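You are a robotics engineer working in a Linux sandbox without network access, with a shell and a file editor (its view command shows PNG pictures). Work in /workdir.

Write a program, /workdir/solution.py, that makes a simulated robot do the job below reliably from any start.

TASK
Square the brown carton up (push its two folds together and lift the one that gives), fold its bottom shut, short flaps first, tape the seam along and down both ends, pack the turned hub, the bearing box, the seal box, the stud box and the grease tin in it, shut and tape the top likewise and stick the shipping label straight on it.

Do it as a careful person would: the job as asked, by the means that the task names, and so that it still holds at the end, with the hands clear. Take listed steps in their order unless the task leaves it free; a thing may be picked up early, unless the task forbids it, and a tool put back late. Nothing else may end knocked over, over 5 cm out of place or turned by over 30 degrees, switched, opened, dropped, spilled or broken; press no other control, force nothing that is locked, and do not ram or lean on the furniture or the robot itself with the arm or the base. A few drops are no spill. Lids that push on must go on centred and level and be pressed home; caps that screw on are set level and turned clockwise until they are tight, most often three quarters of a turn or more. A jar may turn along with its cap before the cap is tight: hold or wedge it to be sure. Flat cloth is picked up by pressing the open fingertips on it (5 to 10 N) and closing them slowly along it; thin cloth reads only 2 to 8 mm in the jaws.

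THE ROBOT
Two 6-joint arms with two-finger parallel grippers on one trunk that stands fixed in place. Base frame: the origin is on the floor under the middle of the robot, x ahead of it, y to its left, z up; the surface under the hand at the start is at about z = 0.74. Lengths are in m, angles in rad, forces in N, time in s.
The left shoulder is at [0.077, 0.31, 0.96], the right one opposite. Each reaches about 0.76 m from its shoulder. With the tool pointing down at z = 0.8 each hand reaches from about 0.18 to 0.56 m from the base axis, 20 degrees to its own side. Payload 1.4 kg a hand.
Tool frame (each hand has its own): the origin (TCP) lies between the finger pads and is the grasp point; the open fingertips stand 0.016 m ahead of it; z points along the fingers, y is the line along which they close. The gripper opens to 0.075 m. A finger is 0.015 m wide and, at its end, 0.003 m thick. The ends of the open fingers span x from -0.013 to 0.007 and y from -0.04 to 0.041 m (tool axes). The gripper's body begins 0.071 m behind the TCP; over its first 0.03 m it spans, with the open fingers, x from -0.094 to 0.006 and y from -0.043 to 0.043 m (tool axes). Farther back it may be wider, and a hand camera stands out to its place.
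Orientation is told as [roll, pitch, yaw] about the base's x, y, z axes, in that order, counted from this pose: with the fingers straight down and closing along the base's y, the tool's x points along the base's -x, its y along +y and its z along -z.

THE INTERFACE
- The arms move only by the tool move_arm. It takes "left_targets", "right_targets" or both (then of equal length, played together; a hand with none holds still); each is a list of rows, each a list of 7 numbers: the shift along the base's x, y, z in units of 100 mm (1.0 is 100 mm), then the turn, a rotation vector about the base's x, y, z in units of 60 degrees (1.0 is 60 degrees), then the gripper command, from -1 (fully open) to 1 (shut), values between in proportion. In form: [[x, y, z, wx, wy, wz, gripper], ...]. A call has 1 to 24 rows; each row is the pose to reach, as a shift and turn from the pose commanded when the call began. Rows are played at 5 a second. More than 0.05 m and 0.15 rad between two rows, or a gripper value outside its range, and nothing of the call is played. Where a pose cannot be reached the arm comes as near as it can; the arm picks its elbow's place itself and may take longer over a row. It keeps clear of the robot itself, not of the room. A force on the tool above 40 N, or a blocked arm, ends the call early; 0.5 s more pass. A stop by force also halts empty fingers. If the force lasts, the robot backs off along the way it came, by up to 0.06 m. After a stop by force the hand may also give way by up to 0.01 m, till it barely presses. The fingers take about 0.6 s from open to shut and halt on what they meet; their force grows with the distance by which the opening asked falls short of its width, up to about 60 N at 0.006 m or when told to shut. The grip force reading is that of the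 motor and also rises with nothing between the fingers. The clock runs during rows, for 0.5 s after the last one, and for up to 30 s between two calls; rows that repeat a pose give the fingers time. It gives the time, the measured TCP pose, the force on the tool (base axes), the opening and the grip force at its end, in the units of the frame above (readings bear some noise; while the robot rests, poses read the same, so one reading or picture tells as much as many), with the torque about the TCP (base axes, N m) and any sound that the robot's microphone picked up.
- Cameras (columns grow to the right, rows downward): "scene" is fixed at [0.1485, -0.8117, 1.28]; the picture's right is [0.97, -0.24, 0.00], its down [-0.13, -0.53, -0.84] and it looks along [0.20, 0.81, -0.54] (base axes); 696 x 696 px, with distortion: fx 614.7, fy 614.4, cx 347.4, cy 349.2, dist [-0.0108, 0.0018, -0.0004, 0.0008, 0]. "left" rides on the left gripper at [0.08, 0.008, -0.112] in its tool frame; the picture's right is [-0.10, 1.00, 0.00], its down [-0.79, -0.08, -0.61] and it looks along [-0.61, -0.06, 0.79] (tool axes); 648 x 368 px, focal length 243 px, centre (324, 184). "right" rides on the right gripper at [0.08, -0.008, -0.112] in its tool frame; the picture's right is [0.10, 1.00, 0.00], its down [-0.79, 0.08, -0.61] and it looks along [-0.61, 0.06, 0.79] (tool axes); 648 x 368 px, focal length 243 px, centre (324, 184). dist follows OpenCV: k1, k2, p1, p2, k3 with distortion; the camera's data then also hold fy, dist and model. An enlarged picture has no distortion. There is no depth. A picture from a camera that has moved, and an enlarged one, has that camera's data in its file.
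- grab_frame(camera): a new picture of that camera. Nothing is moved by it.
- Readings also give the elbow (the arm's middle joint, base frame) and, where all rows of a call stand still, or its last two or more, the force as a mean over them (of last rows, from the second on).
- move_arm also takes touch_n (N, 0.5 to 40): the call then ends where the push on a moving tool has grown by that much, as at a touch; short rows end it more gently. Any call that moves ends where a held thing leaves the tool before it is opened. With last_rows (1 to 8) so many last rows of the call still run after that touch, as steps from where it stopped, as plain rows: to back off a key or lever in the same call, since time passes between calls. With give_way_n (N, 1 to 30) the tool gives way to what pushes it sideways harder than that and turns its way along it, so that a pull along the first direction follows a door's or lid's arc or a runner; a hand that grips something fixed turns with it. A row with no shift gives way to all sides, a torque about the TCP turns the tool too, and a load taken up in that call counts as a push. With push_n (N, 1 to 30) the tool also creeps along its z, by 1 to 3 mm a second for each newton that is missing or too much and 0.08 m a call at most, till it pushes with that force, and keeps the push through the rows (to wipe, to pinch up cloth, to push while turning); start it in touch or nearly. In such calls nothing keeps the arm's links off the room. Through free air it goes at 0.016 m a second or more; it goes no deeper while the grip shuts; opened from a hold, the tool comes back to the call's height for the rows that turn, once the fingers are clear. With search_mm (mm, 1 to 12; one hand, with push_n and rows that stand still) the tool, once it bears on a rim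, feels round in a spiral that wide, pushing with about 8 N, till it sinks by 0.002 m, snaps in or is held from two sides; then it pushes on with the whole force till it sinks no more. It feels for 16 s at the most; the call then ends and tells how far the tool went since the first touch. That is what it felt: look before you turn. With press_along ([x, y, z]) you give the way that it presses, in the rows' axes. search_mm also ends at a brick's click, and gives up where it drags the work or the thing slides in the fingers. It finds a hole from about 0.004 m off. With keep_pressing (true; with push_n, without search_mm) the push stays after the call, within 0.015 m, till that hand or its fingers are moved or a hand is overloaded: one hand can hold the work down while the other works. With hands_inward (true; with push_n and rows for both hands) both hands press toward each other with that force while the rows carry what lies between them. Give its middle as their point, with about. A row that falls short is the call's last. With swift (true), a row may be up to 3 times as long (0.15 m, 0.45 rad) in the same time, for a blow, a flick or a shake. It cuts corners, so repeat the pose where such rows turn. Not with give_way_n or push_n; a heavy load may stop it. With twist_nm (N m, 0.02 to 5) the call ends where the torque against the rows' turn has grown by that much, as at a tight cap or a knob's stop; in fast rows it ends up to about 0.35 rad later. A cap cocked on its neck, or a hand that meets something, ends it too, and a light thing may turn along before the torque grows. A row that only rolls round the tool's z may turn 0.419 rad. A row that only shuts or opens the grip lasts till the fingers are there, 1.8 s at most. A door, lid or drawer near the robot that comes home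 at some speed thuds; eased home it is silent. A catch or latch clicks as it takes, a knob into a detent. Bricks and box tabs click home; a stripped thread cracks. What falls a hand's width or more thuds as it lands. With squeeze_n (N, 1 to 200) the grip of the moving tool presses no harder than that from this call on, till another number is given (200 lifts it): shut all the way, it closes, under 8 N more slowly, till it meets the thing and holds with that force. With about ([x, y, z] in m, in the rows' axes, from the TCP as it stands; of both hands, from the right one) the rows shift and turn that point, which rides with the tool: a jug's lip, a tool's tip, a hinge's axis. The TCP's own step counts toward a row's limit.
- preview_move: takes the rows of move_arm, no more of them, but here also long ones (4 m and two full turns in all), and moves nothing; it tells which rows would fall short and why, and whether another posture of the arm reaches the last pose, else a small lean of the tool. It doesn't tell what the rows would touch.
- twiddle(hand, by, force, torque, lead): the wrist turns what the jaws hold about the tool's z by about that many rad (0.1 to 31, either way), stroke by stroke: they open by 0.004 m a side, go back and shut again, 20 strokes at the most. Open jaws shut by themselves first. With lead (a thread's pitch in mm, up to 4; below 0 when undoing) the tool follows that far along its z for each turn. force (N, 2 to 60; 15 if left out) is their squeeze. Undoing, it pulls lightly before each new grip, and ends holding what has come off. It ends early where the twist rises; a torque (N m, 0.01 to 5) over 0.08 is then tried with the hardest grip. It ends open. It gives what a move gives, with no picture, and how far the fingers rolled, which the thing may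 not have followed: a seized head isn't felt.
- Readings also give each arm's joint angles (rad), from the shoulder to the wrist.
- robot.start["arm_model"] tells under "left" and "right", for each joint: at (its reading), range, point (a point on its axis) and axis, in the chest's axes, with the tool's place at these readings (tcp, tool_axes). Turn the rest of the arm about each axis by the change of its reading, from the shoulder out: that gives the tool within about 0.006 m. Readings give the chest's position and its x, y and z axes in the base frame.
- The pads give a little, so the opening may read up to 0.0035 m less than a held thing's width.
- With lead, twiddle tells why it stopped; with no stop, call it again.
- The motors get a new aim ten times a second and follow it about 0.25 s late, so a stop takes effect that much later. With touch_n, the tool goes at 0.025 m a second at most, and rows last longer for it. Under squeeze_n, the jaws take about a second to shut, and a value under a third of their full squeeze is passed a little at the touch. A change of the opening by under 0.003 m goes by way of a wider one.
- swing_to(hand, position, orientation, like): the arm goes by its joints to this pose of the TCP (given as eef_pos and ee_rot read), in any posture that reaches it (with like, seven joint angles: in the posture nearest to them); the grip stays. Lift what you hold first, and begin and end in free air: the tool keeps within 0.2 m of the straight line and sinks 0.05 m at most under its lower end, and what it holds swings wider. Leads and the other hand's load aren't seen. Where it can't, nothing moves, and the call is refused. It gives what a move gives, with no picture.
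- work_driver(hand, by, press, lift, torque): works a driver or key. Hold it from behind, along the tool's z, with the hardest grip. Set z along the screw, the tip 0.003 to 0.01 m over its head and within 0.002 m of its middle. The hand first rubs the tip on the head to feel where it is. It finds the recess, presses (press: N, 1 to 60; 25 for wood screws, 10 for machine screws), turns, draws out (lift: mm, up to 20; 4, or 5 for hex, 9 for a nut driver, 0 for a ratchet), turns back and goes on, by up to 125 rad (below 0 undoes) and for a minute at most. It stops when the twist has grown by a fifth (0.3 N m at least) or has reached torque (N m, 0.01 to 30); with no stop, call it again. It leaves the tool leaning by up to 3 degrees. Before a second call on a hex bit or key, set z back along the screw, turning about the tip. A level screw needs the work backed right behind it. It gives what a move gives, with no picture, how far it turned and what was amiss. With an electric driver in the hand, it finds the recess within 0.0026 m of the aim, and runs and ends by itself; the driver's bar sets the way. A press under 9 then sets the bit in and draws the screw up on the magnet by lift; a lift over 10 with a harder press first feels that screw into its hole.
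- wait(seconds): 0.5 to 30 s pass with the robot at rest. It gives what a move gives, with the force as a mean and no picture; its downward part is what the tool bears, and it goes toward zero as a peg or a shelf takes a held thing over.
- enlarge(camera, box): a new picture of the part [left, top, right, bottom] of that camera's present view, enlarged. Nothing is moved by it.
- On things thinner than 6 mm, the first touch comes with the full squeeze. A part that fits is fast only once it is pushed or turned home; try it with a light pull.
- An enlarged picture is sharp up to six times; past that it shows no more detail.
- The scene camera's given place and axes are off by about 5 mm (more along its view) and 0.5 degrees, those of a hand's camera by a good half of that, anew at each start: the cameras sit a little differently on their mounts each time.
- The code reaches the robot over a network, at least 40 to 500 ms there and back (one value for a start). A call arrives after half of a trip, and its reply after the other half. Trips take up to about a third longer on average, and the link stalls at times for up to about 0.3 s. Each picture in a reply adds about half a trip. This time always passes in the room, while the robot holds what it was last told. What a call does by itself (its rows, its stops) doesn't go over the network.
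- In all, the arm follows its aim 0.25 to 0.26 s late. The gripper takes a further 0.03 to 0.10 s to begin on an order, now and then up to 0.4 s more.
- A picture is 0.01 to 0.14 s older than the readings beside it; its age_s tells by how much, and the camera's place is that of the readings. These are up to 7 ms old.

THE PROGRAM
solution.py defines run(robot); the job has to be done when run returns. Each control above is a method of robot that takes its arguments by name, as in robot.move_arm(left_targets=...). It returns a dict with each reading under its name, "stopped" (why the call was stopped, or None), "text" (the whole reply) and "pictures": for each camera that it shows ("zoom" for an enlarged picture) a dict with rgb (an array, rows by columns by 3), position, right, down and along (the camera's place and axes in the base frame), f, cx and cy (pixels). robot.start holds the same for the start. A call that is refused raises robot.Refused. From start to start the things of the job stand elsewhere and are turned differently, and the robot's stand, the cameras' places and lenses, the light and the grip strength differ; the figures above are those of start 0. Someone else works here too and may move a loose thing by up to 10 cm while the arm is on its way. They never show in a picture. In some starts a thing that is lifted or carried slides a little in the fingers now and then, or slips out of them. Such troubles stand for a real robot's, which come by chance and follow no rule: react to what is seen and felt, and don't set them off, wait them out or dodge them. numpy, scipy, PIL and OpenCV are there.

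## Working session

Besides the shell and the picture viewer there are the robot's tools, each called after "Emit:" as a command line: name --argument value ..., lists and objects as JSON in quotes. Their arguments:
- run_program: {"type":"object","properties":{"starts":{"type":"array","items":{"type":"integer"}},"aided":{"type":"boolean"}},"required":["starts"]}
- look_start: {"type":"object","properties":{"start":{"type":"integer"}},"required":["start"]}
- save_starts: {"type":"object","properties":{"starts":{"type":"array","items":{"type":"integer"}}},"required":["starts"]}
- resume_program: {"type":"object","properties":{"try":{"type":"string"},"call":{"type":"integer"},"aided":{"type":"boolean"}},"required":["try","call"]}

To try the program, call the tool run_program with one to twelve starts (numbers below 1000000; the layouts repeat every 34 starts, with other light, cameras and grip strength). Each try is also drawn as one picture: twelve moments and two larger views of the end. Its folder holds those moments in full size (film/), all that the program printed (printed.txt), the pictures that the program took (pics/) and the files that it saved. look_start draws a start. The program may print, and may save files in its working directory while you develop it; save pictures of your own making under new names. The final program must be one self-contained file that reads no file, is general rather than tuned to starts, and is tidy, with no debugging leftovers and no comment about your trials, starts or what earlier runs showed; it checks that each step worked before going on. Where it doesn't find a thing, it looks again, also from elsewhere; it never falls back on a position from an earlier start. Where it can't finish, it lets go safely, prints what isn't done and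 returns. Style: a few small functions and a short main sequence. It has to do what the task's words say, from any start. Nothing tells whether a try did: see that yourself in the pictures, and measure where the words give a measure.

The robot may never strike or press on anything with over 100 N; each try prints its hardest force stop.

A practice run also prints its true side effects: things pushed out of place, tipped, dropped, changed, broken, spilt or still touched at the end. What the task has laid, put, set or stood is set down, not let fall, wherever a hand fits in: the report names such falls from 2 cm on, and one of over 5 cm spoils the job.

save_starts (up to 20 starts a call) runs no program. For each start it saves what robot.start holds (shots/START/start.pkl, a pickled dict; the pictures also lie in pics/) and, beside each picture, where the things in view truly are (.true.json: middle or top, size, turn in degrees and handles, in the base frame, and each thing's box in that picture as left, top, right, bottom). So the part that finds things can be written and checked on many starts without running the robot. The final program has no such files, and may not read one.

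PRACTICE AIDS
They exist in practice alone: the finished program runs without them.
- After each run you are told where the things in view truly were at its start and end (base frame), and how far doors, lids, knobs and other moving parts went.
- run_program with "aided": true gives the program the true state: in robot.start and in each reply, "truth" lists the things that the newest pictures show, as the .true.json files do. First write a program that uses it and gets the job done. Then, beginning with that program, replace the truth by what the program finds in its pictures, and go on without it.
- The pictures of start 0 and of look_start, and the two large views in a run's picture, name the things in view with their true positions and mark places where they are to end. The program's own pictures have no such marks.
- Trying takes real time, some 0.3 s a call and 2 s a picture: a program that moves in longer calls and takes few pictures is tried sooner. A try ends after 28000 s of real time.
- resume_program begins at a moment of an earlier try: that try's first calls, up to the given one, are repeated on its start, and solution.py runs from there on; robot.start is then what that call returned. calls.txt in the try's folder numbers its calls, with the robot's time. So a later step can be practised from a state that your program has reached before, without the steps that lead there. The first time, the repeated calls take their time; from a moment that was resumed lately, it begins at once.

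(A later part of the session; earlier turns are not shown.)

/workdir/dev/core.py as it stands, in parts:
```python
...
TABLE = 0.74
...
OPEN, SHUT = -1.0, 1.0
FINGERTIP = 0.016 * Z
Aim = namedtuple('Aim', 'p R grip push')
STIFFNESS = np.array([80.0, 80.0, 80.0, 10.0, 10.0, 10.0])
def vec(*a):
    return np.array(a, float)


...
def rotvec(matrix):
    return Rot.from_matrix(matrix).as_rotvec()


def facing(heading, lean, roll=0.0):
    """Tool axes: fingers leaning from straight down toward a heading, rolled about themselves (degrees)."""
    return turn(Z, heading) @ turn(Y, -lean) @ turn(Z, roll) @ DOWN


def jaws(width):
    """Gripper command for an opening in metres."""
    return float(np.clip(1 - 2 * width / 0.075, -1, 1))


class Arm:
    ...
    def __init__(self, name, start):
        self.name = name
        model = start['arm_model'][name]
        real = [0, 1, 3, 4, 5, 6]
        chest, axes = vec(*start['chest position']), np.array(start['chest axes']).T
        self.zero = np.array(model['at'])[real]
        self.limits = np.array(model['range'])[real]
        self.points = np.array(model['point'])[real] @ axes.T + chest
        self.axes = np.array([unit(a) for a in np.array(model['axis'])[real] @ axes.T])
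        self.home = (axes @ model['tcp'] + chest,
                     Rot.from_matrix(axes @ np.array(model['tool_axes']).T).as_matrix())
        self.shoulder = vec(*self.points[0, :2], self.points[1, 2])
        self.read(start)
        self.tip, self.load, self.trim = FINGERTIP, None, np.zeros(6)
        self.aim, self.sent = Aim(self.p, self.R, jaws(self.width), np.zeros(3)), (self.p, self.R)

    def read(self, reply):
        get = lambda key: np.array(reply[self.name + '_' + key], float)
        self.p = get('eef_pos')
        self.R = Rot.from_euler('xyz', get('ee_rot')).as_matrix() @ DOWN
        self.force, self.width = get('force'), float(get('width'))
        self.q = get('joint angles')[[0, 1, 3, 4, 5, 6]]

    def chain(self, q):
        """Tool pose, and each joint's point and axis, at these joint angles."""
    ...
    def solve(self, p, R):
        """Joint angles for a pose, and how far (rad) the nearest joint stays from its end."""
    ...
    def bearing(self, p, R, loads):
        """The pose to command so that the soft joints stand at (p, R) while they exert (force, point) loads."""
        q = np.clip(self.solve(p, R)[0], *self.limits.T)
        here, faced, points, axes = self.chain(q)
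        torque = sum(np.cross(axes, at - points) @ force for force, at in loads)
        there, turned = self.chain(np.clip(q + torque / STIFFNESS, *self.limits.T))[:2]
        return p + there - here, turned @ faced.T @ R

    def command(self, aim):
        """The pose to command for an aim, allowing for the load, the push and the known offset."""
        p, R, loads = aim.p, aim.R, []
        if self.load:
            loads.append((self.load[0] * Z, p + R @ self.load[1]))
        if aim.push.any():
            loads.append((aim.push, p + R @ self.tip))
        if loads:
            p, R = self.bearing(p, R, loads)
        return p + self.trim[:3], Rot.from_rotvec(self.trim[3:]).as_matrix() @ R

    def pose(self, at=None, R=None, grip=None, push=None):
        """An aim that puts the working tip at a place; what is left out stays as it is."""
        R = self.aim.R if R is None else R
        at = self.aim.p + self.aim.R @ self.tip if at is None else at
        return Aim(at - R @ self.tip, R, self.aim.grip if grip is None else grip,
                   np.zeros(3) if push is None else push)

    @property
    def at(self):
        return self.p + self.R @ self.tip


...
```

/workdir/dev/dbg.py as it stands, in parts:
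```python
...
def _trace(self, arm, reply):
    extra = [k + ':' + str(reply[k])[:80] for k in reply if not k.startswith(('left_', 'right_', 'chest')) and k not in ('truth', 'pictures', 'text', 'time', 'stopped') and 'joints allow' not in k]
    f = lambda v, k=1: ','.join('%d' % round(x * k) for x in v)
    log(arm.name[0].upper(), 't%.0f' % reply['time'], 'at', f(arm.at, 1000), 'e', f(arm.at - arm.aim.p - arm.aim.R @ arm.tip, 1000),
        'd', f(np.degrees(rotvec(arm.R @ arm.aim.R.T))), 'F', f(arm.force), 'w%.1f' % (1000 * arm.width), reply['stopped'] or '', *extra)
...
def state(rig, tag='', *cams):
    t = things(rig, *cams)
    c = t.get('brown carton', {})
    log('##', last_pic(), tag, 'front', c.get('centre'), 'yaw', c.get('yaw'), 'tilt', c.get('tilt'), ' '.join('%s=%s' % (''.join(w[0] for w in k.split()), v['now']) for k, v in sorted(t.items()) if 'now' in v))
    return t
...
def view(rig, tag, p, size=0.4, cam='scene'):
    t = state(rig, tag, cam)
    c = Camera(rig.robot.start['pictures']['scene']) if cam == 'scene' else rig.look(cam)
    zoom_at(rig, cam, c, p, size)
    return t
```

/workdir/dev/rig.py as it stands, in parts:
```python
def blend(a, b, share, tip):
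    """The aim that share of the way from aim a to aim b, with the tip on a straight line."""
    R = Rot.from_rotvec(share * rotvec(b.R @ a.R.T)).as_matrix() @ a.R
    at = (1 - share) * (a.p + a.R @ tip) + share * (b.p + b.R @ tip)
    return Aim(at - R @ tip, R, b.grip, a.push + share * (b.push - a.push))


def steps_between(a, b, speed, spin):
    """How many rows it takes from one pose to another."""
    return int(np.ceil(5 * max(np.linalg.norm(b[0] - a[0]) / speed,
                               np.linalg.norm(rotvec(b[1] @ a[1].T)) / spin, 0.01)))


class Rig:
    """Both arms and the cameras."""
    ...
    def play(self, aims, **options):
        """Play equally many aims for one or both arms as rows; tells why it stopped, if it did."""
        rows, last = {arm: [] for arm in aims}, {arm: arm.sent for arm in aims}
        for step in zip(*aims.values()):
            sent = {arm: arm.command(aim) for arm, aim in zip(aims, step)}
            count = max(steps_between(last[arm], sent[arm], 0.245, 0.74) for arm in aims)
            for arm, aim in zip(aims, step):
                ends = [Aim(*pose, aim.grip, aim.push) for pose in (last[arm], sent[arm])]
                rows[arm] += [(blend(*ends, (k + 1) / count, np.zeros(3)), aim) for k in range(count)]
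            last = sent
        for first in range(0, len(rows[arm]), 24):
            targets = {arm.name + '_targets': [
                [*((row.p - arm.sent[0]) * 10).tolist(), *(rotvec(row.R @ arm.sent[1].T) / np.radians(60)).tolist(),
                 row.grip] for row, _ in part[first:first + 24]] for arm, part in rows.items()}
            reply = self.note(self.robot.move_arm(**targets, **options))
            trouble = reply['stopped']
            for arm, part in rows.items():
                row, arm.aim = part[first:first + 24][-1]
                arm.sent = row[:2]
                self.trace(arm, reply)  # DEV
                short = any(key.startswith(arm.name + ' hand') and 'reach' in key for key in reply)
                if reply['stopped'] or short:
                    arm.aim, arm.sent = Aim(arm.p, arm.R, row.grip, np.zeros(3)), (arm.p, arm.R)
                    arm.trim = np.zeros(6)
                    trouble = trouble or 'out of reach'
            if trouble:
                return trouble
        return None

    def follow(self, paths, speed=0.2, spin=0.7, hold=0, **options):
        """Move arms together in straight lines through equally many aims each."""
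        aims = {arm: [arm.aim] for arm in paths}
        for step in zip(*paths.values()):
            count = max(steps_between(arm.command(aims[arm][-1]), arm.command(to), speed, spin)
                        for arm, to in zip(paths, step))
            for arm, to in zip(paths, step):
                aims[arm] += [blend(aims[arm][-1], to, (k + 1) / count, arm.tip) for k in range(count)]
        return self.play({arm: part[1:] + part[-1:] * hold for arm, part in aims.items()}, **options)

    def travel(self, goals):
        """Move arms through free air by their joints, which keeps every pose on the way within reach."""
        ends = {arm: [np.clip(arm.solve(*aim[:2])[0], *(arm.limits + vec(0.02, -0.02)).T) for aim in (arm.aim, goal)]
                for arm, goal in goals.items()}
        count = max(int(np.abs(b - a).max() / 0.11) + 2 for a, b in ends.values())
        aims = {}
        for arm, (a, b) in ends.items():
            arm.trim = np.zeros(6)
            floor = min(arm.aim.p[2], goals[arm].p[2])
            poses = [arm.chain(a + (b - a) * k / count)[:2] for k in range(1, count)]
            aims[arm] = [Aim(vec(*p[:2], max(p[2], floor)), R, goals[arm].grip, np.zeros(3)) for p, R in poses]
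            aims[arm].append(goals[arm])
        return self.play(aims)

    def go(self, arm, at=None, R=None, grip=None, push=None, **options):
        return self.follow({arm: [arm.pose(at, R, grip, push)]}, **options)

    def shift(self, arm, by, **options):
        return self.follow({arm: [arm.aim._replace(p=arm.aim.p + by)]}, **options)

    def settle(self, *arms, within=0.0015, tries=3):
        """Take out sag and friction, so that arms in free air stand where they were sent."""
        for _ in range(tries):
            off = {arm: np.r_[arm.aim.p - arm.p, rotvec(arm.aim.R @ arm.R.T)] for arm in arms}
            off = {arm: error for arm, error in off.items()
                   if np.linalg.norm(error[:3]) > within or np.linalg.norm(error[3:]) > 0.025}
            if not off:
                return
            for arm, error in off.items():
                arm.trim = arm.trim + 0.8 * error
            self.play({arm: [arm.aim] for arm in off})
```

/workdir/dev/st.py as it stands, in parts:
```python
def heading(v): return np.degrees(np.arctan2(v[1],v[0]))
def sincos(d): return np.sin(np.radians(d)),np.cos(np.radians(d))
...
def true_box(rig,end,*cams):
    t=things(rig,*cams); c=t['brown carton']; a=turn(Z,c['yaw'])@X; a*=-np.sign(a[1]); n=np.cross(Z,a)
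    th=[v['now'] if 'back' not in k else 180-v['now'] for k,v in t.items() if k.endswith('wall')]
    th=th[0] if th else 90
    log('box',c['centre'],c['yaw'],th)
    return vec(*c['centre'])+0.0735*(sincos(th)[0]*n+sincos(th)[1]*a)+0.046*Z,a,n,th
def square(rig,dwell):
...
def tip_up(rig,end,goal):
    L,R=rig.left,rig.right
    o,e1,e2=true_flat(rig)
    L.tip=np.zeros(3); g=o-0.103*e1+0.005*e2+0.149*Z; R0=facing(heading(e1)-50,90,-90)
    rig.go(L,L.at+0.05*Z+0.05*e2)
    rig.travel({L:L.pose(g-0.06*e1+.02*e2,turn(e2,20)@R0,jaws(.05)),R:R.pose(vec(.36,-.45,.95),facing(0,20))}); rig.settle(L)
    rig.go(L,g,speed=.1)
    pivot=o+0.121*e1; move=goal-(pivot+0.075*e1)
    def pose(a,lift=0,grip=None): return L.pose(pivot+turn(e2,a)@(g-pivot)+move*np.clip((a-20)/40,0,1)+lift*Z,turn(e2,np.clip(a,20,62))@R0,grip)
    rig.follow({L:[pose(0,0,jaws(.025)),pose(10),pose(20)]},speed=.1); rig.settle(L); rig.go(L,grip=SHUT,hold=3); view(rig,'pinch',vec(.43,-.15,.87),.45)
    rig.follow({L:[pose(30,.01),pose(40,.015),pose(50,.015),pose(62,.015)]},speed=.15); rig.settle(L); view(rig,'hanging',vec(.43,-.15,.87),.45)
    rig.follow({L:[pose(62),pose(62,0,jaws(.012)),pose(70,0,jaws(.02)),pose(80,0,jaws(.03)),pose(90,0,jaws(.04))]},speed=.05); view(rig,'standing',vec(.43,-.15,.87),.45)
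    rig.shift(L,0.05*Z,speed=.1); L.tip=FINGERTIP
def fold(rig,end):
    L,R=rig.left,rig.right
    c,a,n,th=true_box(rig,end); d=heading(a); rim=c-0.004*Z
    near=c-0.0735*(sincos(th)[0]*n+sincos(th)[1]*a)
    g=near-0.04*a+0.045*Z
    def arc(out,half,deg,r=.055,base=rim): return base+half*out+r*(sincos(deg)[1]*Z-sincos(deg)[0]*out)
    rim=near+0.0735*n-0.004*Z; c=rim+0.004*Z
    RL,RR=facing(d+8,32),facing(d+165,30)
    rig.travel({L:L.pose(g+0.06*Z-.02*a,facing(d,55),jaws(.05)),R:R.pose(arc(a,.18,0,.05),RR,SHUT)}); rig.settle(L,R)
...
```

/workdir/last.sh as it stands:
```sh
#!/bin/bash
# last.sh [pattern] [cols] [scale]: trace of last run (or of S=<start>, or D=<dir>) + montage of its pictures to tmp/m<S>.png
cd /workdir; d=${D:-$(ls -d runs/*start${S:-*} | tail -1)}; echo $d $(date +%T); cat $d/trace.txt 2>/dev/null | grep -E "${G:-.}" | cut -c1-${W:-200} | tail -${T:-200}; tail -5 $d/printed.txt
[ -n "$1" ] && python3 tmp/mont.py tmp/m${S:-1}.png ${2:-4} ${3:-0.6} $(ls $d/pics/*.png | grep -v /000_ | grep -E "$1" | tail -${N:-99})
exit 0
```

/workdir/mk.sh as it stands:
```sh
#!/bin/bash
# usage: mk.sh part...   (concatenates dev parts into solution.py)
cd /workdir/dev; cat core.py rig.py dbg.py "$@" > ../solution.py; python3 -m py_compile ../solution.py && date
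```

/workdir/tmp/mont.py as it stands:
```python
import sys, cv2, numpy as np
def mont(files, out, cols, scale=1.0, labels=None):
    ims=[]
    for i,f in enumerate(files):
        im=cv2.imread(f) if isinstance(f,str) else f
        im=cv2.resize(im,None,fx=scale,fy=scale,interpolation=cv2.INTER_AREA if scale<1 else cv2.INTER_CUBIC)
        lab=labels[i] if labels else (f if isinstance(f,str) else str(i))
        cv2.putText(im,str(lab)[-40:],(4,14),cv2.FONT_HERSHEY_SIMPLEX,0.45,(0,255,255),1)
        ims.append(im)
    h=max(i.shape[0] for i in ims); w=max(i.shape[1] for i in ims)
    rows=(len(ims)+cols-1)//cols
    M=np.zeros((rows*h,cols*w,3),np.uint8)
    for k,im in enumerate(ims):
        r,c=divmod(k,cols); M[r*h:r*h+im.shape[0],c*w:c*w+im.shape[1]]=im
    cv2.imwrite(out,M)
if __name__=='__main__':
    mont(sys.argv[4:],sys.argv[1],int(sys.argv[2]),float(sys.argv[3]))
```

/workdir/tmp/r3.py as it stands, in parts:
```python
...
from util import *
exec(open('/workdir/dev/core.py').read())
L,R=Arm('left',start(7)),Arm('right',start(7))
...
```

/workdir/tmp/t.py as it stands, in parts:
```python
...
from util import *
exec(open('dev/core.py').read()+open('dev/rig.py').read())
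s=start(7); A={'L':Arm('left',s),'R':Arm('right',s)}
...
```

```bash
cd /workdir; S=7 W=140 ./last.sh zoom 4 0.5 | sed -n '19,90p'; grep "##" runs/018_start41/trace.txt | cut -c1-150 | head -14
```

```text
R t20 at 430,-399,756 e 2,3,5 d 1,0,0 F -2,2,4 w0.2 
R t21 at 429,-382,748 e 1,-4,-3 d 0,0,0 F 1,-4,1 w0.2 
R t24 at 432,-307,873 e 1,0,-3 d 0,0,0 F 1,-3,-1 w0.2 
## 023 60 front [0.462, -0.128, 0.742] yaw -92.0 tilt 0 bbf=0.0 btf=0.0 bw=120.5 fbf=-0.1 lbf=0.1 rbf=-0.0 rtf=-0.0 rw=59.5
R t29 at 439,-125,851 e 1,5,17 d 3,0,0 F 1,-5,7 w0.2 
## 025 140 front [0.462, -0.128, 0.742] yaw -92.0 tilt 0 bbf=-0.9 btf=0.0 bw=45.0 fbf=-0.1 ftf=0.2 rbf=-0.0 rtf=-0.0 rw=135.0
R t53 at 430,-307,875 e -1,1,-3 d 0,0,0 F -2,2,0 w0.2 
L t55 at 292,-147,788 e -2,-1,-6 d 1,0,0 F 1,1,-1 w0.2 
R t55 at 431,-331,919 e 0,3,-2 d 0,0,0 F 0,1,-1 w0.2 
## 031 squared front [0.462, -0.128, 0.742] yaw -92.0 tilt 0 bbf=-0.9 bw=87.7 fbf=-0.1 lbf=1.4 lw=92.3 rbf=0.0 rtf=0.0 rw=92.3
L t56 at 284,-98,844 e -2,-1,-8 d 1,0,0 F -1,-3,0 w0.2 
L t61 at 299,-98,887 e -1,-1,-2 d 0,0,0 F 0,-2,-2 w50.0 
R t61 at 360,-449,948 e 0,1,-2 d 1,1,0 F 2,-1,1 w0.2 
L t62 at 299,-97,888 e -1,0,-1 d 0,0,0 F 0,-1,-1 w50.0 
L t62 at 299,-97,888 e -1,1,-1 d 0,0,0 F 0,0,1 w50.0 
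L t63 at 300,-97,889 e 0,0,0 d 0,0,0 F 0,1,-1 w50.0 
L t65 at 359,-119,895 e 0,0,6 d -1,0,0 F -1,1,1 w50.0 
L t67 at 426,-121,951 e 2,0,-6 d 1,0,0 F 0,-2,-2 w49.8 
L t68 at 425,-122,956 e 2,0,-1 d 0,0,0 F 0,-1,-2 w49.8 
L t68 at 423,-122,956 e -1,0,0 d 0,0,0 F 2,-2,0 w49.8 
L t70 at 423,-121,956 e 0,0,-1 d 0,0,0 F 0,1,0 w31.5 
## 045 pinch front [0.481, -0.13, 0.774] yaw -95.0 tilt 13 bbf=-1.2 btf=0.0 bw=98.9 fbf=0.6 lbf=1.3 lw=81.1 rbf=0.0 rw=81.1
L t72 at 378,-141,1027 e -3,2,5 d 0,0,0 F -2,1,-1 w2.9 
L t73 at 381,-144,1024 e -1,0,2 d 0,0,0 F -3,2,-2 w2.8 
L t74 at 382,-144,1024 e 0,0,2 d 0,0,0 F 1,-1,0 w2.8 
L t75 at 382,-144,1024 e 0,-1,1 d 0,0,0 F -1,2,-1 w2.8 
## 051 hanging front [0.299, -0.125, 0.849] yaw -95.0 tilt 62 bbf=-0.4 btf=0.0 bw=97.8 fbf=0.6 lbf=1.3 lw=82.2 rbf=-0.0 rw=82.2
L t79 at 505,-150,968 e 1,-3,4 d -1,-1,0 F -1,2,0 w39.6 
## 054 standing front [0.356, -0.128, 0.861] yaw -95.0 tilt 90 bbf=1.5 btf=0.0 bw=100.2 fbf=0.6 lbf=1.3 lw=79.8 rbf=-0.0 rw=79.8
L t81 at 506,-150,1020 e 2,-2,6 d -1,-1,0 F -3,2,-1 w39.6 
box [0.356, -0.128, 0.861] -95.0 79.8
L t83 at 363,-70,1009 e 2,-1,-3 d 0,0,0 F 2,-2,1 w49.9 
R t83 at 411,-327,954 e 0,0,1 d 0,0,-1 F 2,-2,1 w0.2 
L t84 at 361,-68,1011 e 0,0,-1 d 0,0,0 F 3,-2,1 w49.9 
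L t86 at 362,-87,961 e 3,2,9 d -1,-1,0 F 0,-1,3 w49.5 
L t88 at 361,-87,960 e 1,1,8 d -1,0,0 F 0,0,2 w2.5 
## 063 held front [0.36, -0.128, 0.861] yaw -96.0 tilt 90 bbf=1.4 fbf=0.1 ftf=1.0 lbf=0.6 ltf=1.1 lw=80.3 rbf=-0.0 rw=80.3
R t91 at 419,-230,950 e -1,-6,0 d -1,1,-1 F 0,-3,2 w0.2 
## 065 short 30 front [0.36, -0.128, 0.861] yaw -96.0 tilt 90 bbf=1.4 bw=83.9 fbf=0.1 lbf=0.6 lw=96.1 rbf=10.7 rtf=-0.0 rw=96.1
R t92 at 433,-220,934 e 10,-20,12 d -2,-2,-2 F 1,-5,7 w0.2 
## 068 short 70 front [0.363, -0.127, 0.861] yaw -96.0 tilt 90 bbf=1.4 bw=77.5 fbf=-0.9 lbf=0.6 lw=102.5 rbf=15.0 rtf=-0.0 rw=102.5
R t94 at 454,-224,897 e 34,-9,36 d 0,-8,-2 F 0,-5,12 w0.2 
## 070 short 140 front [0.367, -0.125, 0.861] yaw -96.0 tilt 90 bbf=1.4 bw=77.3 fbf=-2.0 lbf=0.6 lw=102.7 rbf=19.4 rtf=-0.0 rw=102.7
R t100 at 427,-218,926 e 5,-15,-4 d -2,0,-2 F 0,-2,0 w0.2 
## 075 short free front [0.367, -0.125, 0.862] yaw -96.0 tilt 90 bbf=1.4 bw=76.0 fbf=-2.6 lbf=0.6 lw=104.0 rbf=19.4 rtf=-0.0 rw=104.0
L t102 at 363,-86,960 e 3,3,8 d -1,-1,0 F -1,0,0 w29.8 
L t103 at 361,-55,1010 e -1,4,-2 d 0,0,0 F 0,-1,-1 w29.8 
L t105 at 443,-18,976 e 5,-2,25 d -3,-3,0 F 2,0,1 w29.9 
R t105 at 408,-250,895 e -11,-5,-10 d -1,3,0 F -1,0,1 w0.2 
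L t106 at 434,-13,932 e -4,3,-19 d 2,2,0 F -3,1,-1 w29.9 
L t107 at 438,-15,943 e -1,2,-8 d 1,1,0 F -1,1,-1 w29.9 
L t108 at 438,-16,948 e 0,0,-2 d 0,0,0 F -1,0,0 w29.9 
L t110 at 442,-73,943 e 10,18,13 d 1,-1,3 F 2,6,3 w29.9 
## 084 left 60 front [0.37, -0.141, 0.861] yaw -101.0 tilt 90 bbf=-2.2 bw=83.6 fbf=-1.1 lbf=38.4 lw=96.4 rbf=20.2 rtf=-0.0 rw=96.4
L t112 at 450,-92,930 e 17,-13,69 d -8,-5,-1 F 0,4,13 w29.9 
## 087 left 140 front [0.377, -0.146, 0.861] yaw -104.0 tilt 90 bbf=-5.2 bw=85.6 fbf=-1.1 lbf=67.3 lw=94.4 rbf=22.7 rtf=-0.0 rw=94.4
L t118 at 441,-86,942 e 9,5,11 d 0,-2,1 F 0,4,0 w29.9 
R t120 at 419,-257,929 e 1,-10,-4 d -2,1,-1 F -2,-2,-1 w0.2 
## 092 short free front [0.376, -0.146, 0.861] yaw -99.0 tilt 90 bbf=-1.5 bw=87.3 fbf=-1.1 lbf=52.3 lw=92.7 rbf=14.3 rtf=-0.0 rw=92.7
box [0.376, -0.146, 0.861] -99.0 92.7
L t124 at 348,-119,1003 e 0,-1,44 d -1,-1,0 F -2,2,0 w30.0  right hand out of reach, approached as far as the arm can:row 15 (row 15: joint 
R t124 at 541,-201,1016 e -10,-10,57 d 3,-2,-3 F -1,1,-1 w0.2  right hand out of reach, approached as far as the arm can:row 15 (row 15: joi
L t124 at 349,-117,971 e 1,1,12 d 0,0,0 F -1,1,0 w30.0 
L t125 at 348,-120,967 e 1,-2,8 d 0,-1,0 F 0,1,2 w29.8 
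L t126 at 346,-119,960 e -1,-1,1 d 0,0,0 F 0,0,0 w30.2 
## 099 long 0 front [0.379, -0.146, 0.861] yaw -100.0 tilt 90 bbf=-1.4 bw=87.5 fbf=1.7 ftf=-0.1 lbf=37.4 lw=92.5 rbf=10.2 rw=92.5
L t129 at 381,-118,951 e -38,11,9 d 2,8,-2 F -12,9,6 w28.8 
R t129 at 539,-214,966 e 59,-35,24 d -6,-14,-3 F 10,-7,4 w0.2 
## 102 long 50 front [0.398, -0.136, 0.861] yaw -116.0 tilt 90 bbf=1.5 bw=87.8 fbf=2.2 ftf=-2.5 lbf=37.4 lw=92.2 rbf=10.2 rw=92.2
L t131 at 397,-131,952 e -34,0,54 d -3,6,-3 F 0,0,1 w29.9 stopped in row 5 (right hand): the arm was blocked (hand on something outside); th
R t131 at 579,-233,976 e 112,-56,79 d -9,-28,-6 F -1,0,0 w0.2 stopped in row 5 (right hand): the arm was blocked (hand on something outside)
## 105 long 100 front [0.418, -0.137, 0.866] yaw -119.0 tilt 92 bbf=1.3 bw=88.8 fbf=1.6 ftf=-0.0 lbf=37.4 lw=91.2 rbf=10.2 rw=91.2
## 020 press front [0.462, -0.127, 0.742] yaw -92.0 tilt 0 bbf=0.0 bw=178.0 fbf=-0.1 lbf=0.2 lw=2.0 rbf=-0.0 rw=2.0
## 027 60 front [0.462, -0.127, 0.742] yaw -92.0 tilt 0 bbf=0.0 bw=121.2 fbf=-0.1 lbf=0.2 lw=58.8 rbf=-0.0 rtf=-0.0 rw=58.8
## 029 140 front [0.462, -0.127, 0.742] yaw -92.0 tilt 0 bbf=-1.2 btf=0.0 bw=45.0 fbf=-0.6 ftf=0.3 rbf=-0.0 rtf=-0.0 rw=135.0
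## 034 squared front [0.462, -0.127, 0.742] yaw -92.0 tilt 0 bbf=-1.2 bw=90.5 fbf=-0.1 lbf=1.4 lw=89.5 rbf=-0.0 rtf=-0.0 rw=89.5
## 045 pinch front [0.474, -0.119, 0.771] yaw -96.0 tilt 14 bbf=-5.5 btf=0.0 bw=95.8 fbf=0.8 lbf=1.3 lw=84.2 rbf=-0.0 rw=84.2
## 049 hanging front [0.294, -0.129, 0.861] yaw -95.0 tilt 60 bbf=-2.1 btf=0.0 bw=95.8 fbf=0.8 lbf=1.3 lw=84.2 rbf=-0.0 rw=84.2
## 052 standing front [0.348, -0.129, 0.861] yaw -97.0 tilt 90 bbf=0.6 btf=0.2 bw=96.7 fbf=0.7 lbf=1.3 lw=83.3 rbf=-0.0 rw=83.3
## 063 held front [0.353, -0.129, 0.861] yaw -98.0 tilt 90 bbf=0.3 fbf=0.1 ftf=1.0 lbf=0.2 ltf=1.3 lw=83.4 rbf=-0.0 rw=83.4
## 065 short 30 front [0.353, -0.129, 0.861] yaw -98.0 tilt 90 bbf=0.3 bw=81.0 fbf=-0.0 lbf=0.2 lw=99.0 rbf=10.6 rtf=-0.0 rw=99.0
## 068 short 70 front [0.358, -0.127, 0.861] yaw -98.0 tilt 90 bbf=0.3 bw=77.0 fbf=-1.1 lbf=0.2 lw=103.0 rbf=15.1 rtf=-0.0 rw=103.0
## 070 short 140 front [0.361, -0.126, 0.861] yaw -98.0 tilt 90 bbf=0.3 bw=76.5 fbf=-2.5 lbf=0.2 lw=103.5 rbf=19.9 rtf=-0.0 rw=103.5
## 075 short free front [0.361, -0.126, 0.862] yaw -98.0 tilt 90 bbf=0.3 bw=75.0 fbf=-3.0 lbf=0.2 lw=105.0 rbf=19.9 rtf=-0.0 rw=105.0
## 084 left 60 front [0.366, -0.138, 0.861] yaw -103.0 tilt 90 bbf=-2.8 bw=82.9 fbf=-1.1 lbf=38.6 lw=97.1 rbf=21.2 rtf=-0.0 rw=97.1
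## 087 left 140 front [0.373, -0.142, 0.861] yaw -106.0 tilt 90 bbf=-5.8 bw=85.1 fbf=-1.1 lbf=65.7 lw=94.9 rbf=22.3 rtf=-0.0 rw=94.9
```

View /workdir/tmp/m7.png

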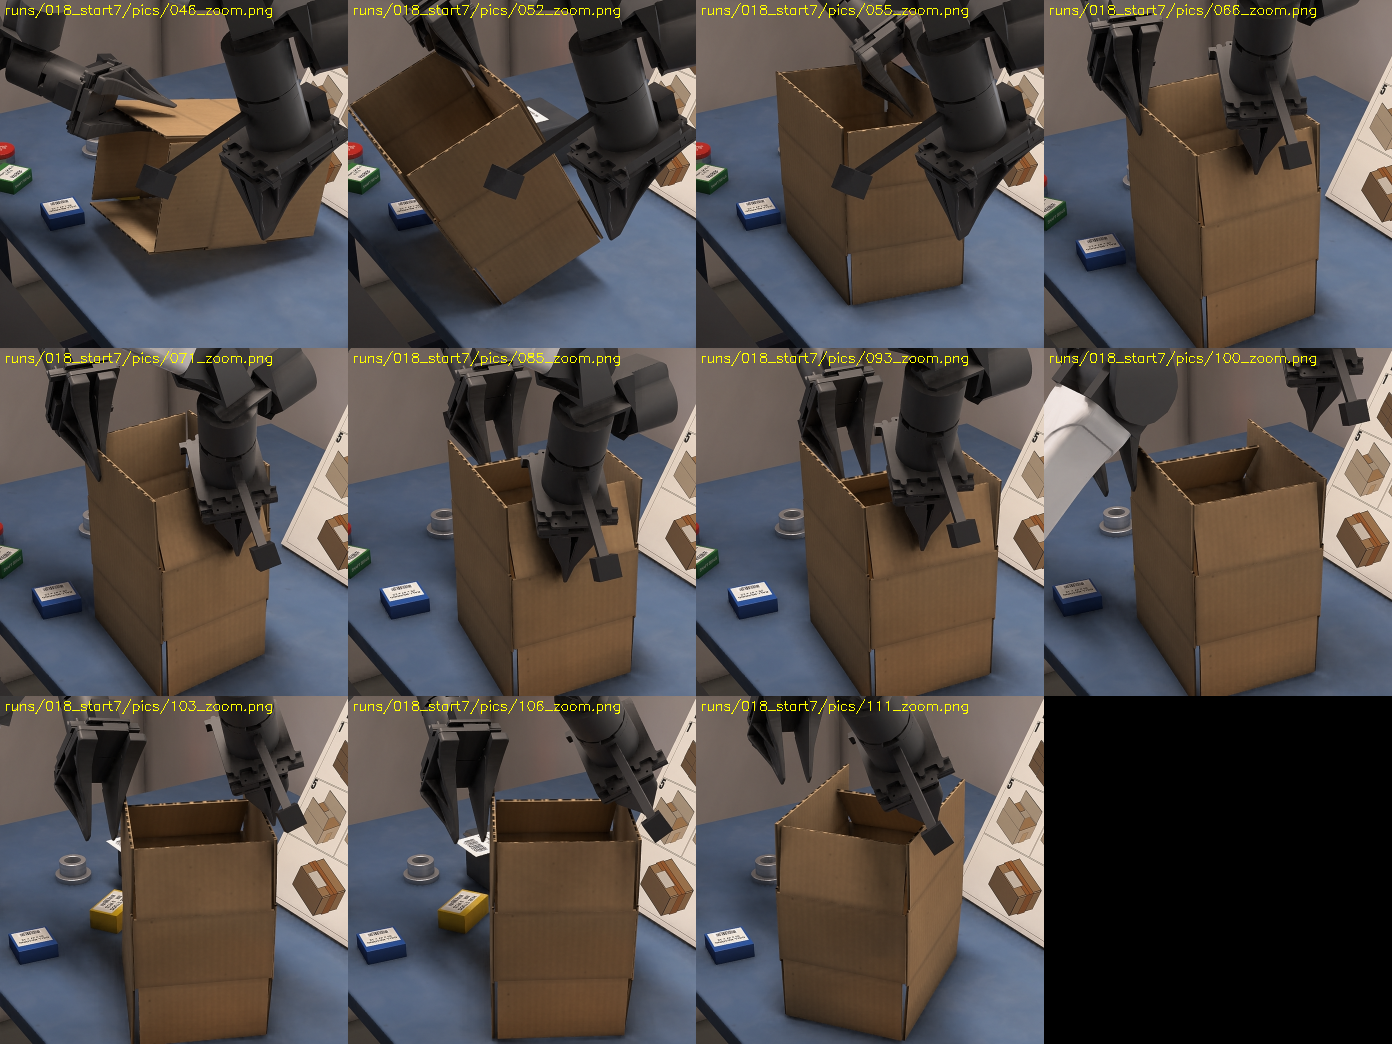

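```bash
cd /workdir
python3 - <<'E'
s=open('dev/core.py').read()
a=s.index("    def command(self, aim):"); b=s.index("    @property")
s=s[:a]+'''    def tool(self, aim):
        """The tool's pose for an aim of the working tip."""
        return aim.at - aim.R @ self.tip, aim.R

    def command(self, aim):
        """The pose to command for an aim, allowing for the load, the push and the known offset."""
        (p, R), loads = self.tool(aim), []
        if self.load:
            loads.append((self.load[0] * Z, p + R @ self.load[1]))
        if aim.push.any():
            loads.append((aim.push, aim.at))
        if loads:
            p, R = self.bearing(p, R, loads)
        return p + self.trim[:3], Rot.from_rotvec(self.trim[3:]).as_matrix() @ R

    def work_with(self, tip, load=None):
        """From now on aims place this point of the tool; load is a weight and the point where it hangs."""
        self.aim = self.aim._replace(at=self.aim.at + self.aim.R @ (tip - self.tip))
        self.tip, self.load = tip, load

    def reset(self, grip):
        self.aim, self.sent, self.trim = Aim(self.at, self.R, grip), (self.p, self.R), np.zeros(6)

'''+s[b:]
s=s.replace("""        self.tip, self.load, self.trim = FINGERTIP, None, np.zeros(6)
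        self.aim, self.sent = Aim(self.p, self.R, jaws(self.width), np.zeros(3)), (self.p, self.R)
""","""        self.tip, self.load = FINGERTIP, None
        self.reset(jaws(self.width))
""")
s=s.replace("Aim = namedtuple('Aim', 'p R grip push')","Aim = namedtuple('Aim', 'at R grip push', defaults=(None, None, None, np.zeros(3)))")
open('dev/core.py','w').write(s)
s=open('dev/rig.py').read()
a=s.index("def steps_between")
s='''def blend(a, b, share):
    """The aim that share of the way from aim a to aim b."""
    R = Rot.from_rotvec(share * rotvec(b.R @ a.R.T)).as_matrix() @ a.R
    return Aim(a.at + share * (b.at - a.at), R, b.grip, a.push + share * (b.push - a.push))


def after(last, aim):
    """An aim in which what was left out stays as it was."""
    return Aim(*(old if new is None else new for old, new in zip(last, aim)))


'''+s[a:]
s=s.replace("(k + 1) / count, np.zeros(3)), aim)","(k + 1) / count), aim)").replace("((row.p - arm.sent[0])","((row.at - arm.sent[0])")
s=s.replace("""                    arm.aim, arm.sent = Aim(arm.p, arm.R, row.grip, np.zeros(3)), (arm.p, arm.R)
                    arm.trim = np.zeros(6)
""","""                    arm.reset(row.grip)
""")
a=s.index("    def follow("); b=s.index("    def settle(")
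s=s[:a]+'''    def follow(self, paths, speed=0.2, spin=0.7, hold=0, **options):
        """Move arms together in straight lines through equally many aims each."""
        aims = {arm: [arm.aim] for arm in paths}
        for step in zip(*paths.values()):
            legs = {arm: (aims[arm][-1], after(aims[arm][-1], to)) for arm, to in zip(paths, step)}
            count = max(steps_between(arm.command(a), arm.command(b), speed, spin) for arm, (a, b) in legs.items())
            for arm, (a, b) in legs.items():
                aims[arm] += [blend(a, b, (k + 1) / count) for k in range(count)]
        return self.play({arm: part[1:] + part[-1:] * hold for arm, part in aims.items()}, **options)

    def travel(self, goals):
        """Move arms through free air by their joints, which keeps every pose on the way within reach."""
        goals = {arm: after(arm.aim, goal) for arm, goal in goals.items()}
        ends = {arm: [np.clip(arm.solve(*arm.tool(aim))[0], *(arm.limits + vec(0.02, -0.02)).T)
                      for aim in (arm.aim, goal)] for arm, goal in goals.items()}
        count = max(int(np.abs(b - a).max() / 0.12) + 2 for a, b in ends.values())
        aims = {arm: [] for arm in goals}
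        for arm, (a, b) in ends.items():
            arm.trim = np.zeros(6)
            for k in range(1, count):
                p, R = arm.chain(a + (b - a) * k / count)[:2]
                at = p + R @ arm.tip
                at[2] = max(at[2], min(arm.aim.at[2], goals[arm].at[2]))
                aims[arm].append(Aim(at, R, goals[arm].grip))
            aims[arm].append(goals[arm])
        return self.play(aims)

    def go(self, arm, at=None, R=None, grip=None, push=np.zeros(3), **options):
        return self.follow({arm: [Aim(at, R, grip, push)]}, **options)

    def shift(self, arm, by, **options):
        return self.go(arm, arm.aim.at + by, **options)

'''+s[b:]
s=s.replace("np.r_[arm.aim.p - arm.p, rotvec(arm.aim.R @ arm.R.T)]","np.r_[arm.tool(arm.aim)[0] - arm.p, rotvec(arm.aim.R @ arm.R.T)]")
open('dev/rig.py','w').write(s)
s=open('dev/dbg.py').read()
s=s.replace("arm.at - arm.aim.p - arm.aim.R @ arm.tip","arm.at - arm.aim.at")
open('dev/dbg.py','w').write(s)
s=open('dev/st.py').read()
import re
s=re.sub(r'\b(L|R|arm)\.pose\(','Aim(',s)
s=s.replace("L.tip=np.zeros(3);","L.work_with(np.zeros(3));").replace("L.tip=FINGERTIP","L.work_with(FINGERTIP)")
a=s.index("def fold(")
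s=s[:a]+'''def fold(rig,end,r=.05):
    L,R=rig.left,rig.right
    c,a,n,th=true_box(rig,end); d=heading(a); rim=c-0.004*Z
    def arc(out,half,deg,r=r,base=rim): return base+half*out+r*(sincos(deg)[1]*Z-sincos(deg)[0]*out)
    RL,RR=facing(d+5,32),facing(d+168,32)
    both=lambda degs,**k: rig.follow({L:[Aim(arc(-a,.106,x)) for x in degs],R:[Aim(arc(a,.106,x)+.008*n) for x in degs]},**k)
    rig.travel({L:Aim(arc(-a,.15,0,.11),RL,SHUT),R:Aim(arc(a,.17,0,.06)+.01*n,RR,SHUT)})
    both([-30]); rig.settle(L,R); both(range(-20,31,10),speed=.05); state(rig,'short 30')
    both(range(40,71,10),speed=.05); view(rig,'short 70',c,.4)
    both(range(80,151,10),speed=.06); view(rig,'short 150',c,.4); rig.robot.wait(seconds=5)
    both(range(130,29,-20),speed=.08); view(rig,'short free',c,.4)
    c,a,n,th=true_box(rig,end); d=heading(a)
    RL,RR=facing(d+45,50),facing(d+150,45)
    pl=lambda x,r=.055: arc(-n,.076,x,r,c)-.015*a
    pr=lambda x,r=.055: arc(n,.076,x,r,c)+.015*a
    rig.follow({L:[Aim(arc(-a,.15,0,.05)),Aim(pl(-30)-.13*a,RL),Aim(pl(-30))],
                R:[Aim(arc(a,.15,0,.05)),Aim(pr(-30)+.13*a,RR),Aim(pr(-30))]},speed=.12); rig.settle(L,R)
    view(rig,'long 0',c,.4)
    both=lambda degs,**k: rig.follow({L:[Aim(pl(x)) for x in degs],R:[Aim(pr(x)) for x in degs]},**k)
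    both(range(-20,51,10),speed=.06); view(rig,'long 50',c,.4)
    both(range(60,111,10),speed=.06); view(rig,'long 110',c,.4); rig.robot.wait(seconds=8)
    rig.follow({L:[Aim(pl(x)) for x in (70,50,30,10)]+[Aim(pl(10)-.13*a)],R:[Aim(pr(x)) for x in (70,50,30,10)]+[Aim(pr(10)+.13*a)]},speed=.1); view(rig,'long free',c,.4)
'''
open('dev/st.py','w').write(s)
E
cat > dev/e.py <<'E'
def run(robot):
    rig=Rig(robot)
    t=square(rig,8)
    if t.get('right wall',{}).get('now',0)<50: return
    tip_up(rig,'bottom',vec(.43,-.15,TABLE))
    fold(rig,'bottom')
E
./mk.sh st.py e.py
```

```text
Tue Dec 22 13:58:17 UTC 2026
```

Emit:
run_program --starts '[7,41]' --aided true

```text
start 7: the program ran to its end; ended at 103 s after 77 calls; force stops 0; side effects: none; picture: runs/019_start7/film.png
truly, at the start (base frame, m): brown carton middle [0.45, -0.125, 0.742], turned -90.0 degrees; turned hub middle [0.49, 0.199, 0.755], turned 74.0 degrees; brown carton inside top [0.41, -0.125, 0.818], turned -90.0 degrees; bearing box middle [0.346, 0.024, 0.75], turned 169.0 degrees; seal box middle [0.321, 0.172, 0.751], turned 34.0 degrees; stud box middle [0.478, 0.04, 0.754], turned -144.0 degrees; grease tin middle [0.338, 0.253, 0.753], turned -25.0 degrees; shipping label middle [0.568, 0.11, 0.815], turned -90.0 degrees; brown carton left bottom flap middle [0.37, -0.095, 0.748], turned to 0.0 degrees (shut 90.0, open 0.0); brown carton front bottom flap middle [0.366, -0.125, 0.742], turned to 0.0 degrees (shut 90.0, open 0.0); brown carton left wall middle [0.45, -0.095, 0.748], turned to 2.0 degrees (shut 90.0, open 0.0); brown carton back bottom flap middle [0.366, -0.275, 0.751], turned to 0.0 degrees (shut 90.0, open 0.0); brown carton right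 bottom flap middle [0.37, -0.305, 0.744], turned to -0.0 degrees (shut 90.0, open 0.0); brown carton back wall middle [0.45, -0.275, 0.751], turned to 178.0 degrees (shut 90.0, open 0.0); brown carton left top flap middle [0.53, -0.095, 0.748], turned to 0.0 degrees (shut 90.0, open 0.0); brown carton front top flap middle [0.534, -0.125, 0.742], turned to 0.0 degrees (shut 90.0, open 0.0)
truly, at the end (base frame, m): brown carton middle [0.409, -0.252, 0.861], turned -10.0 degrees; turned hub middle [0.49, 0.199, 0.755], turned 74.0 degrees; bearing box middle [0.345, 0.03, 0.75], turned 173.0 degrees; seal box middle [0.321, 0.172, 0.751], turned 34.0 degrees; stud box middle [0.479, 0.046, 0.754], turned -147.0 degrees; grease tin middle [0.338, 0.253, 0.753], turned -25.0 degrees; shipping label middle [0.568, 0.11, 0.815], turned -90.0 degrees; brown carton left bottom flap middle [0.358, -0.178, 0.941], turned to 1.4 degrees (shut 90.0, open 0.0); brown carton right bottom flap middle [0.566, -0.216, 0.941], turned to 1.2 degrees (shut 90.0, open 0.0); brown carton left wall middle [0.357, -0.177, 0.861], turned to 55.6 degrees (shut 90.0, open 0.0); brown carton front bottom flap middle [0.409, -0.253, 0.945], turned to -1.2 degrees (shut 90.0, open 0.0); brown carton right wall middle [0.566, -0.216, 0.861], turned to 55.6 degrees (shut 90.0, open 0.0); brown carton back bottom flap middle [0.514, -0.141, 0.945], turned to -0.7 degrees (shut 90.0, open 0.0); brown carton back wall middle [0.514, -0.141, 0.861], turned to 124.4 degrees (shut 90.0, open 0.0); brown carton left top flap middle [0.357, -0.177, 0.782], turned to 0.5 degrees (shut 90.0, open 0.0); brown carton right top flap middle [0.566, -0.217, 0.782], turned to -0.0 degrees (shut 90.0, open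 0.0)
truly, parts that move: brown carton left bottom flap turns from 90 (shut) to 0 (open) degrees: 0 at the start, 0 to 12.1 on the way, 1.4 at the end; brown carton front bottom flap turns from 90 (shut) to 0 (open) degrees: 0 at the start, -10.9 to 0.3 on the way, -1.2 at the end; brown carton left wall turns from 90 (shut) to 0 (open) degrees: 2 at the start, 2 to 78.4 on the way, 55.6 at the end; brown carton back bottom flap turns from 90 (shut) to 0 (open) degrees: 0 at the start, -6.8 to 0.4 on the way, -0.7 at the end; brown carton right bottom flap turns from 90 (shut) to 0 (open) degrees: -0 at the start, -0 to 10.1 on the way, 1.2 at the end; brown carton back wall turns from 90 (shut) to 0 (open) degrees: 178 at the start, 45 to 178 on the way, 124.4 at the end; brown carton left top flap turns from 90 (shut) to 0 (open) degrees: 0 at the start, 0 to 1.3 on the way, 0.5 at the end; brown carton front top flap turns from 90 (shut) to 0 (open) degrees: 0 at the start, 0 to 0.3 on the way, 0.3 at the end

start 41: the program ran to its end; ended at 136 s after 82 calls; force stops 0; side effects: none; picture: runs/019_start41/film.png
truly, at the start (base frame, m): brown carton middle [0.45, -0.125, 0.742], turned -90.0 degrees; turned hub middle [0.49, 0.199, 0.755], turned 74.0 degrees; brown carton inside top [0.41, -0.125, 0.818], turned -90.0 degrees; bearing box middle [0.346, 0.024, 0.75], turned 169.0 degrees; seal box middle [0.321, 0.172, 0.751], turned 34.0 degrees; stud box middle [0.478, 0.04, 0.754], turned -144.0 degrees; grease tin middle [0.338, 0.253, 0.753], turned -25.0 degrees; shipping label middle [0.568, 0.11, 0.815], turned -90.0 degrees; brown carton left bottom flap middle [0.37, -0.095, 0.748], turned to 0.0 degrees (shut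 90.0, open 0.0); brown carton front bottom flap middle [0.366, -0.125, 0.742], turned to 0.0 degrees (shut 90.0, open 0.0); brown carton back bottom flap middle [0.366, -0.275, 0.751], turned to 0.0 degrees (shut 90.0, open 0.0); brown carton left wall middle [0.45, -0.095, 0.748], turned to 2.0 degrees (shut 90.0, open 0.0); brown carton right bottom flap middle [0.37, -0.305, 0.744], turned to -0.0 degrees (shut 90.0, open 0.0); brown carton back wall middle [0.45, -0.275, 0.751], turned to 178.0 degrees (shut 90.0, open 0.0); brown carton right wall middle [0.45, -0.305, 0.744], turned to 2.0 degrees (shut 90.0, open 0.0); brown carton left top flap middle [0.53, -0.095, 0.748], turned to 0.0 degrees (shut 90.0, open 0.0)
truly, at the end (base frame, m): brown carton middle [0.4, -0.14, 0.861], turned -94.0 degrees; turned hub middle [0.49, 0.199, 0.755], turned 74.0 degrees; bearing box middle [0.345, 0.031, 0.75], turned 174.0 degrees; seal box middle [0.321, 0.172, 0.751], turned 34.0 degrees; stud box middle [0.479, 0.045, 0.754], turned -147.0 degrees; grease tin middle [0.338, 0.253, 0.753], turned -25.0 degrees; shipping label middle [0.568, 0.11, 0.815], turned -90.0 degrees; brown carton right bottom flap middle [0.47, -0.255, 0.941], turned to 8.8 degrees (shut 90.0, open 0.0); brown carton right wall middle [0.469, -0.261, 0.861], turned to 83.1 degrees (shut 90.0, open 0.0); brown carton back bottom flap middle [0.551, -0.168, 0.945], turned to -0.2 degrees (shut 90.0, open 0.0); brown carton left bottom flap middle [0.482, -0.053, 0.941], turned to 9.1 degrees (shut 90.0, open 0.0); brown carton front bottom flap middle [0.4, -0.14, 0.945], turned to 0.1 degrees (shut 90.0, open 0.0); brown carton back wall middle [0.551, -0.168, 0.861], turned to 96.9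 degrees (shut 90.0, open 0.0); brown carton left wall middle [0.483, -0.047, 0.861], turned to 83.1 degrees (shut 90.0, open 0.0); brown carton right top flap middle [0.468, -0.26, 0.781], turned to -0.0 degrees (shut 90.0, open 0.0); brown carton left top flap middle [0.483, -0.047, 0.781], turned to 0.2 degrees (shut 90.0, open 0.0)
truly, parts that move: brown carton left bottom flap turns from 90 (shut) to 0 (open) degrees: 0 at the start, 0 to 23.1 on the way, 9.1 at the end; brown carton front bottom flap turns from 90 (shut) to 0 (open) degrees: 0 at the start, -1.2 to 1.4 on the way, 0.1 at the end; brown carton back bottom flap turns from 90 (shut) to 0 (open) degrees: 0 at the start, -4.4 to 0.6 on the way, -0.2 at the end; brown carton left wall turns from 90 (shut) to 0 (open) degrees: 2 at the start, 2 to 91.6 on the way, 83.1 at the end; brown carton right bottom flap turns from 90 (shut) to 0 (open) degrees: -0 at the start, -0 to 20.2 on the way, 8.8 at the end; brown carton back wall turns from 90 (shut) to 0 (open) degrees: 178 at the start, 45 to 178 on the way, 96.9 at the end; brown carton right wall turns from 90 (shut) to 0 (open) degrees: 2 at the start, 2 to 135 on the way, 83.1 at the end; brown carton left top flap turns from 90 (shut) to 0 (open) degrees: 0 at the start, 0 to 0.2 on the way, 0.2 at the end
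```

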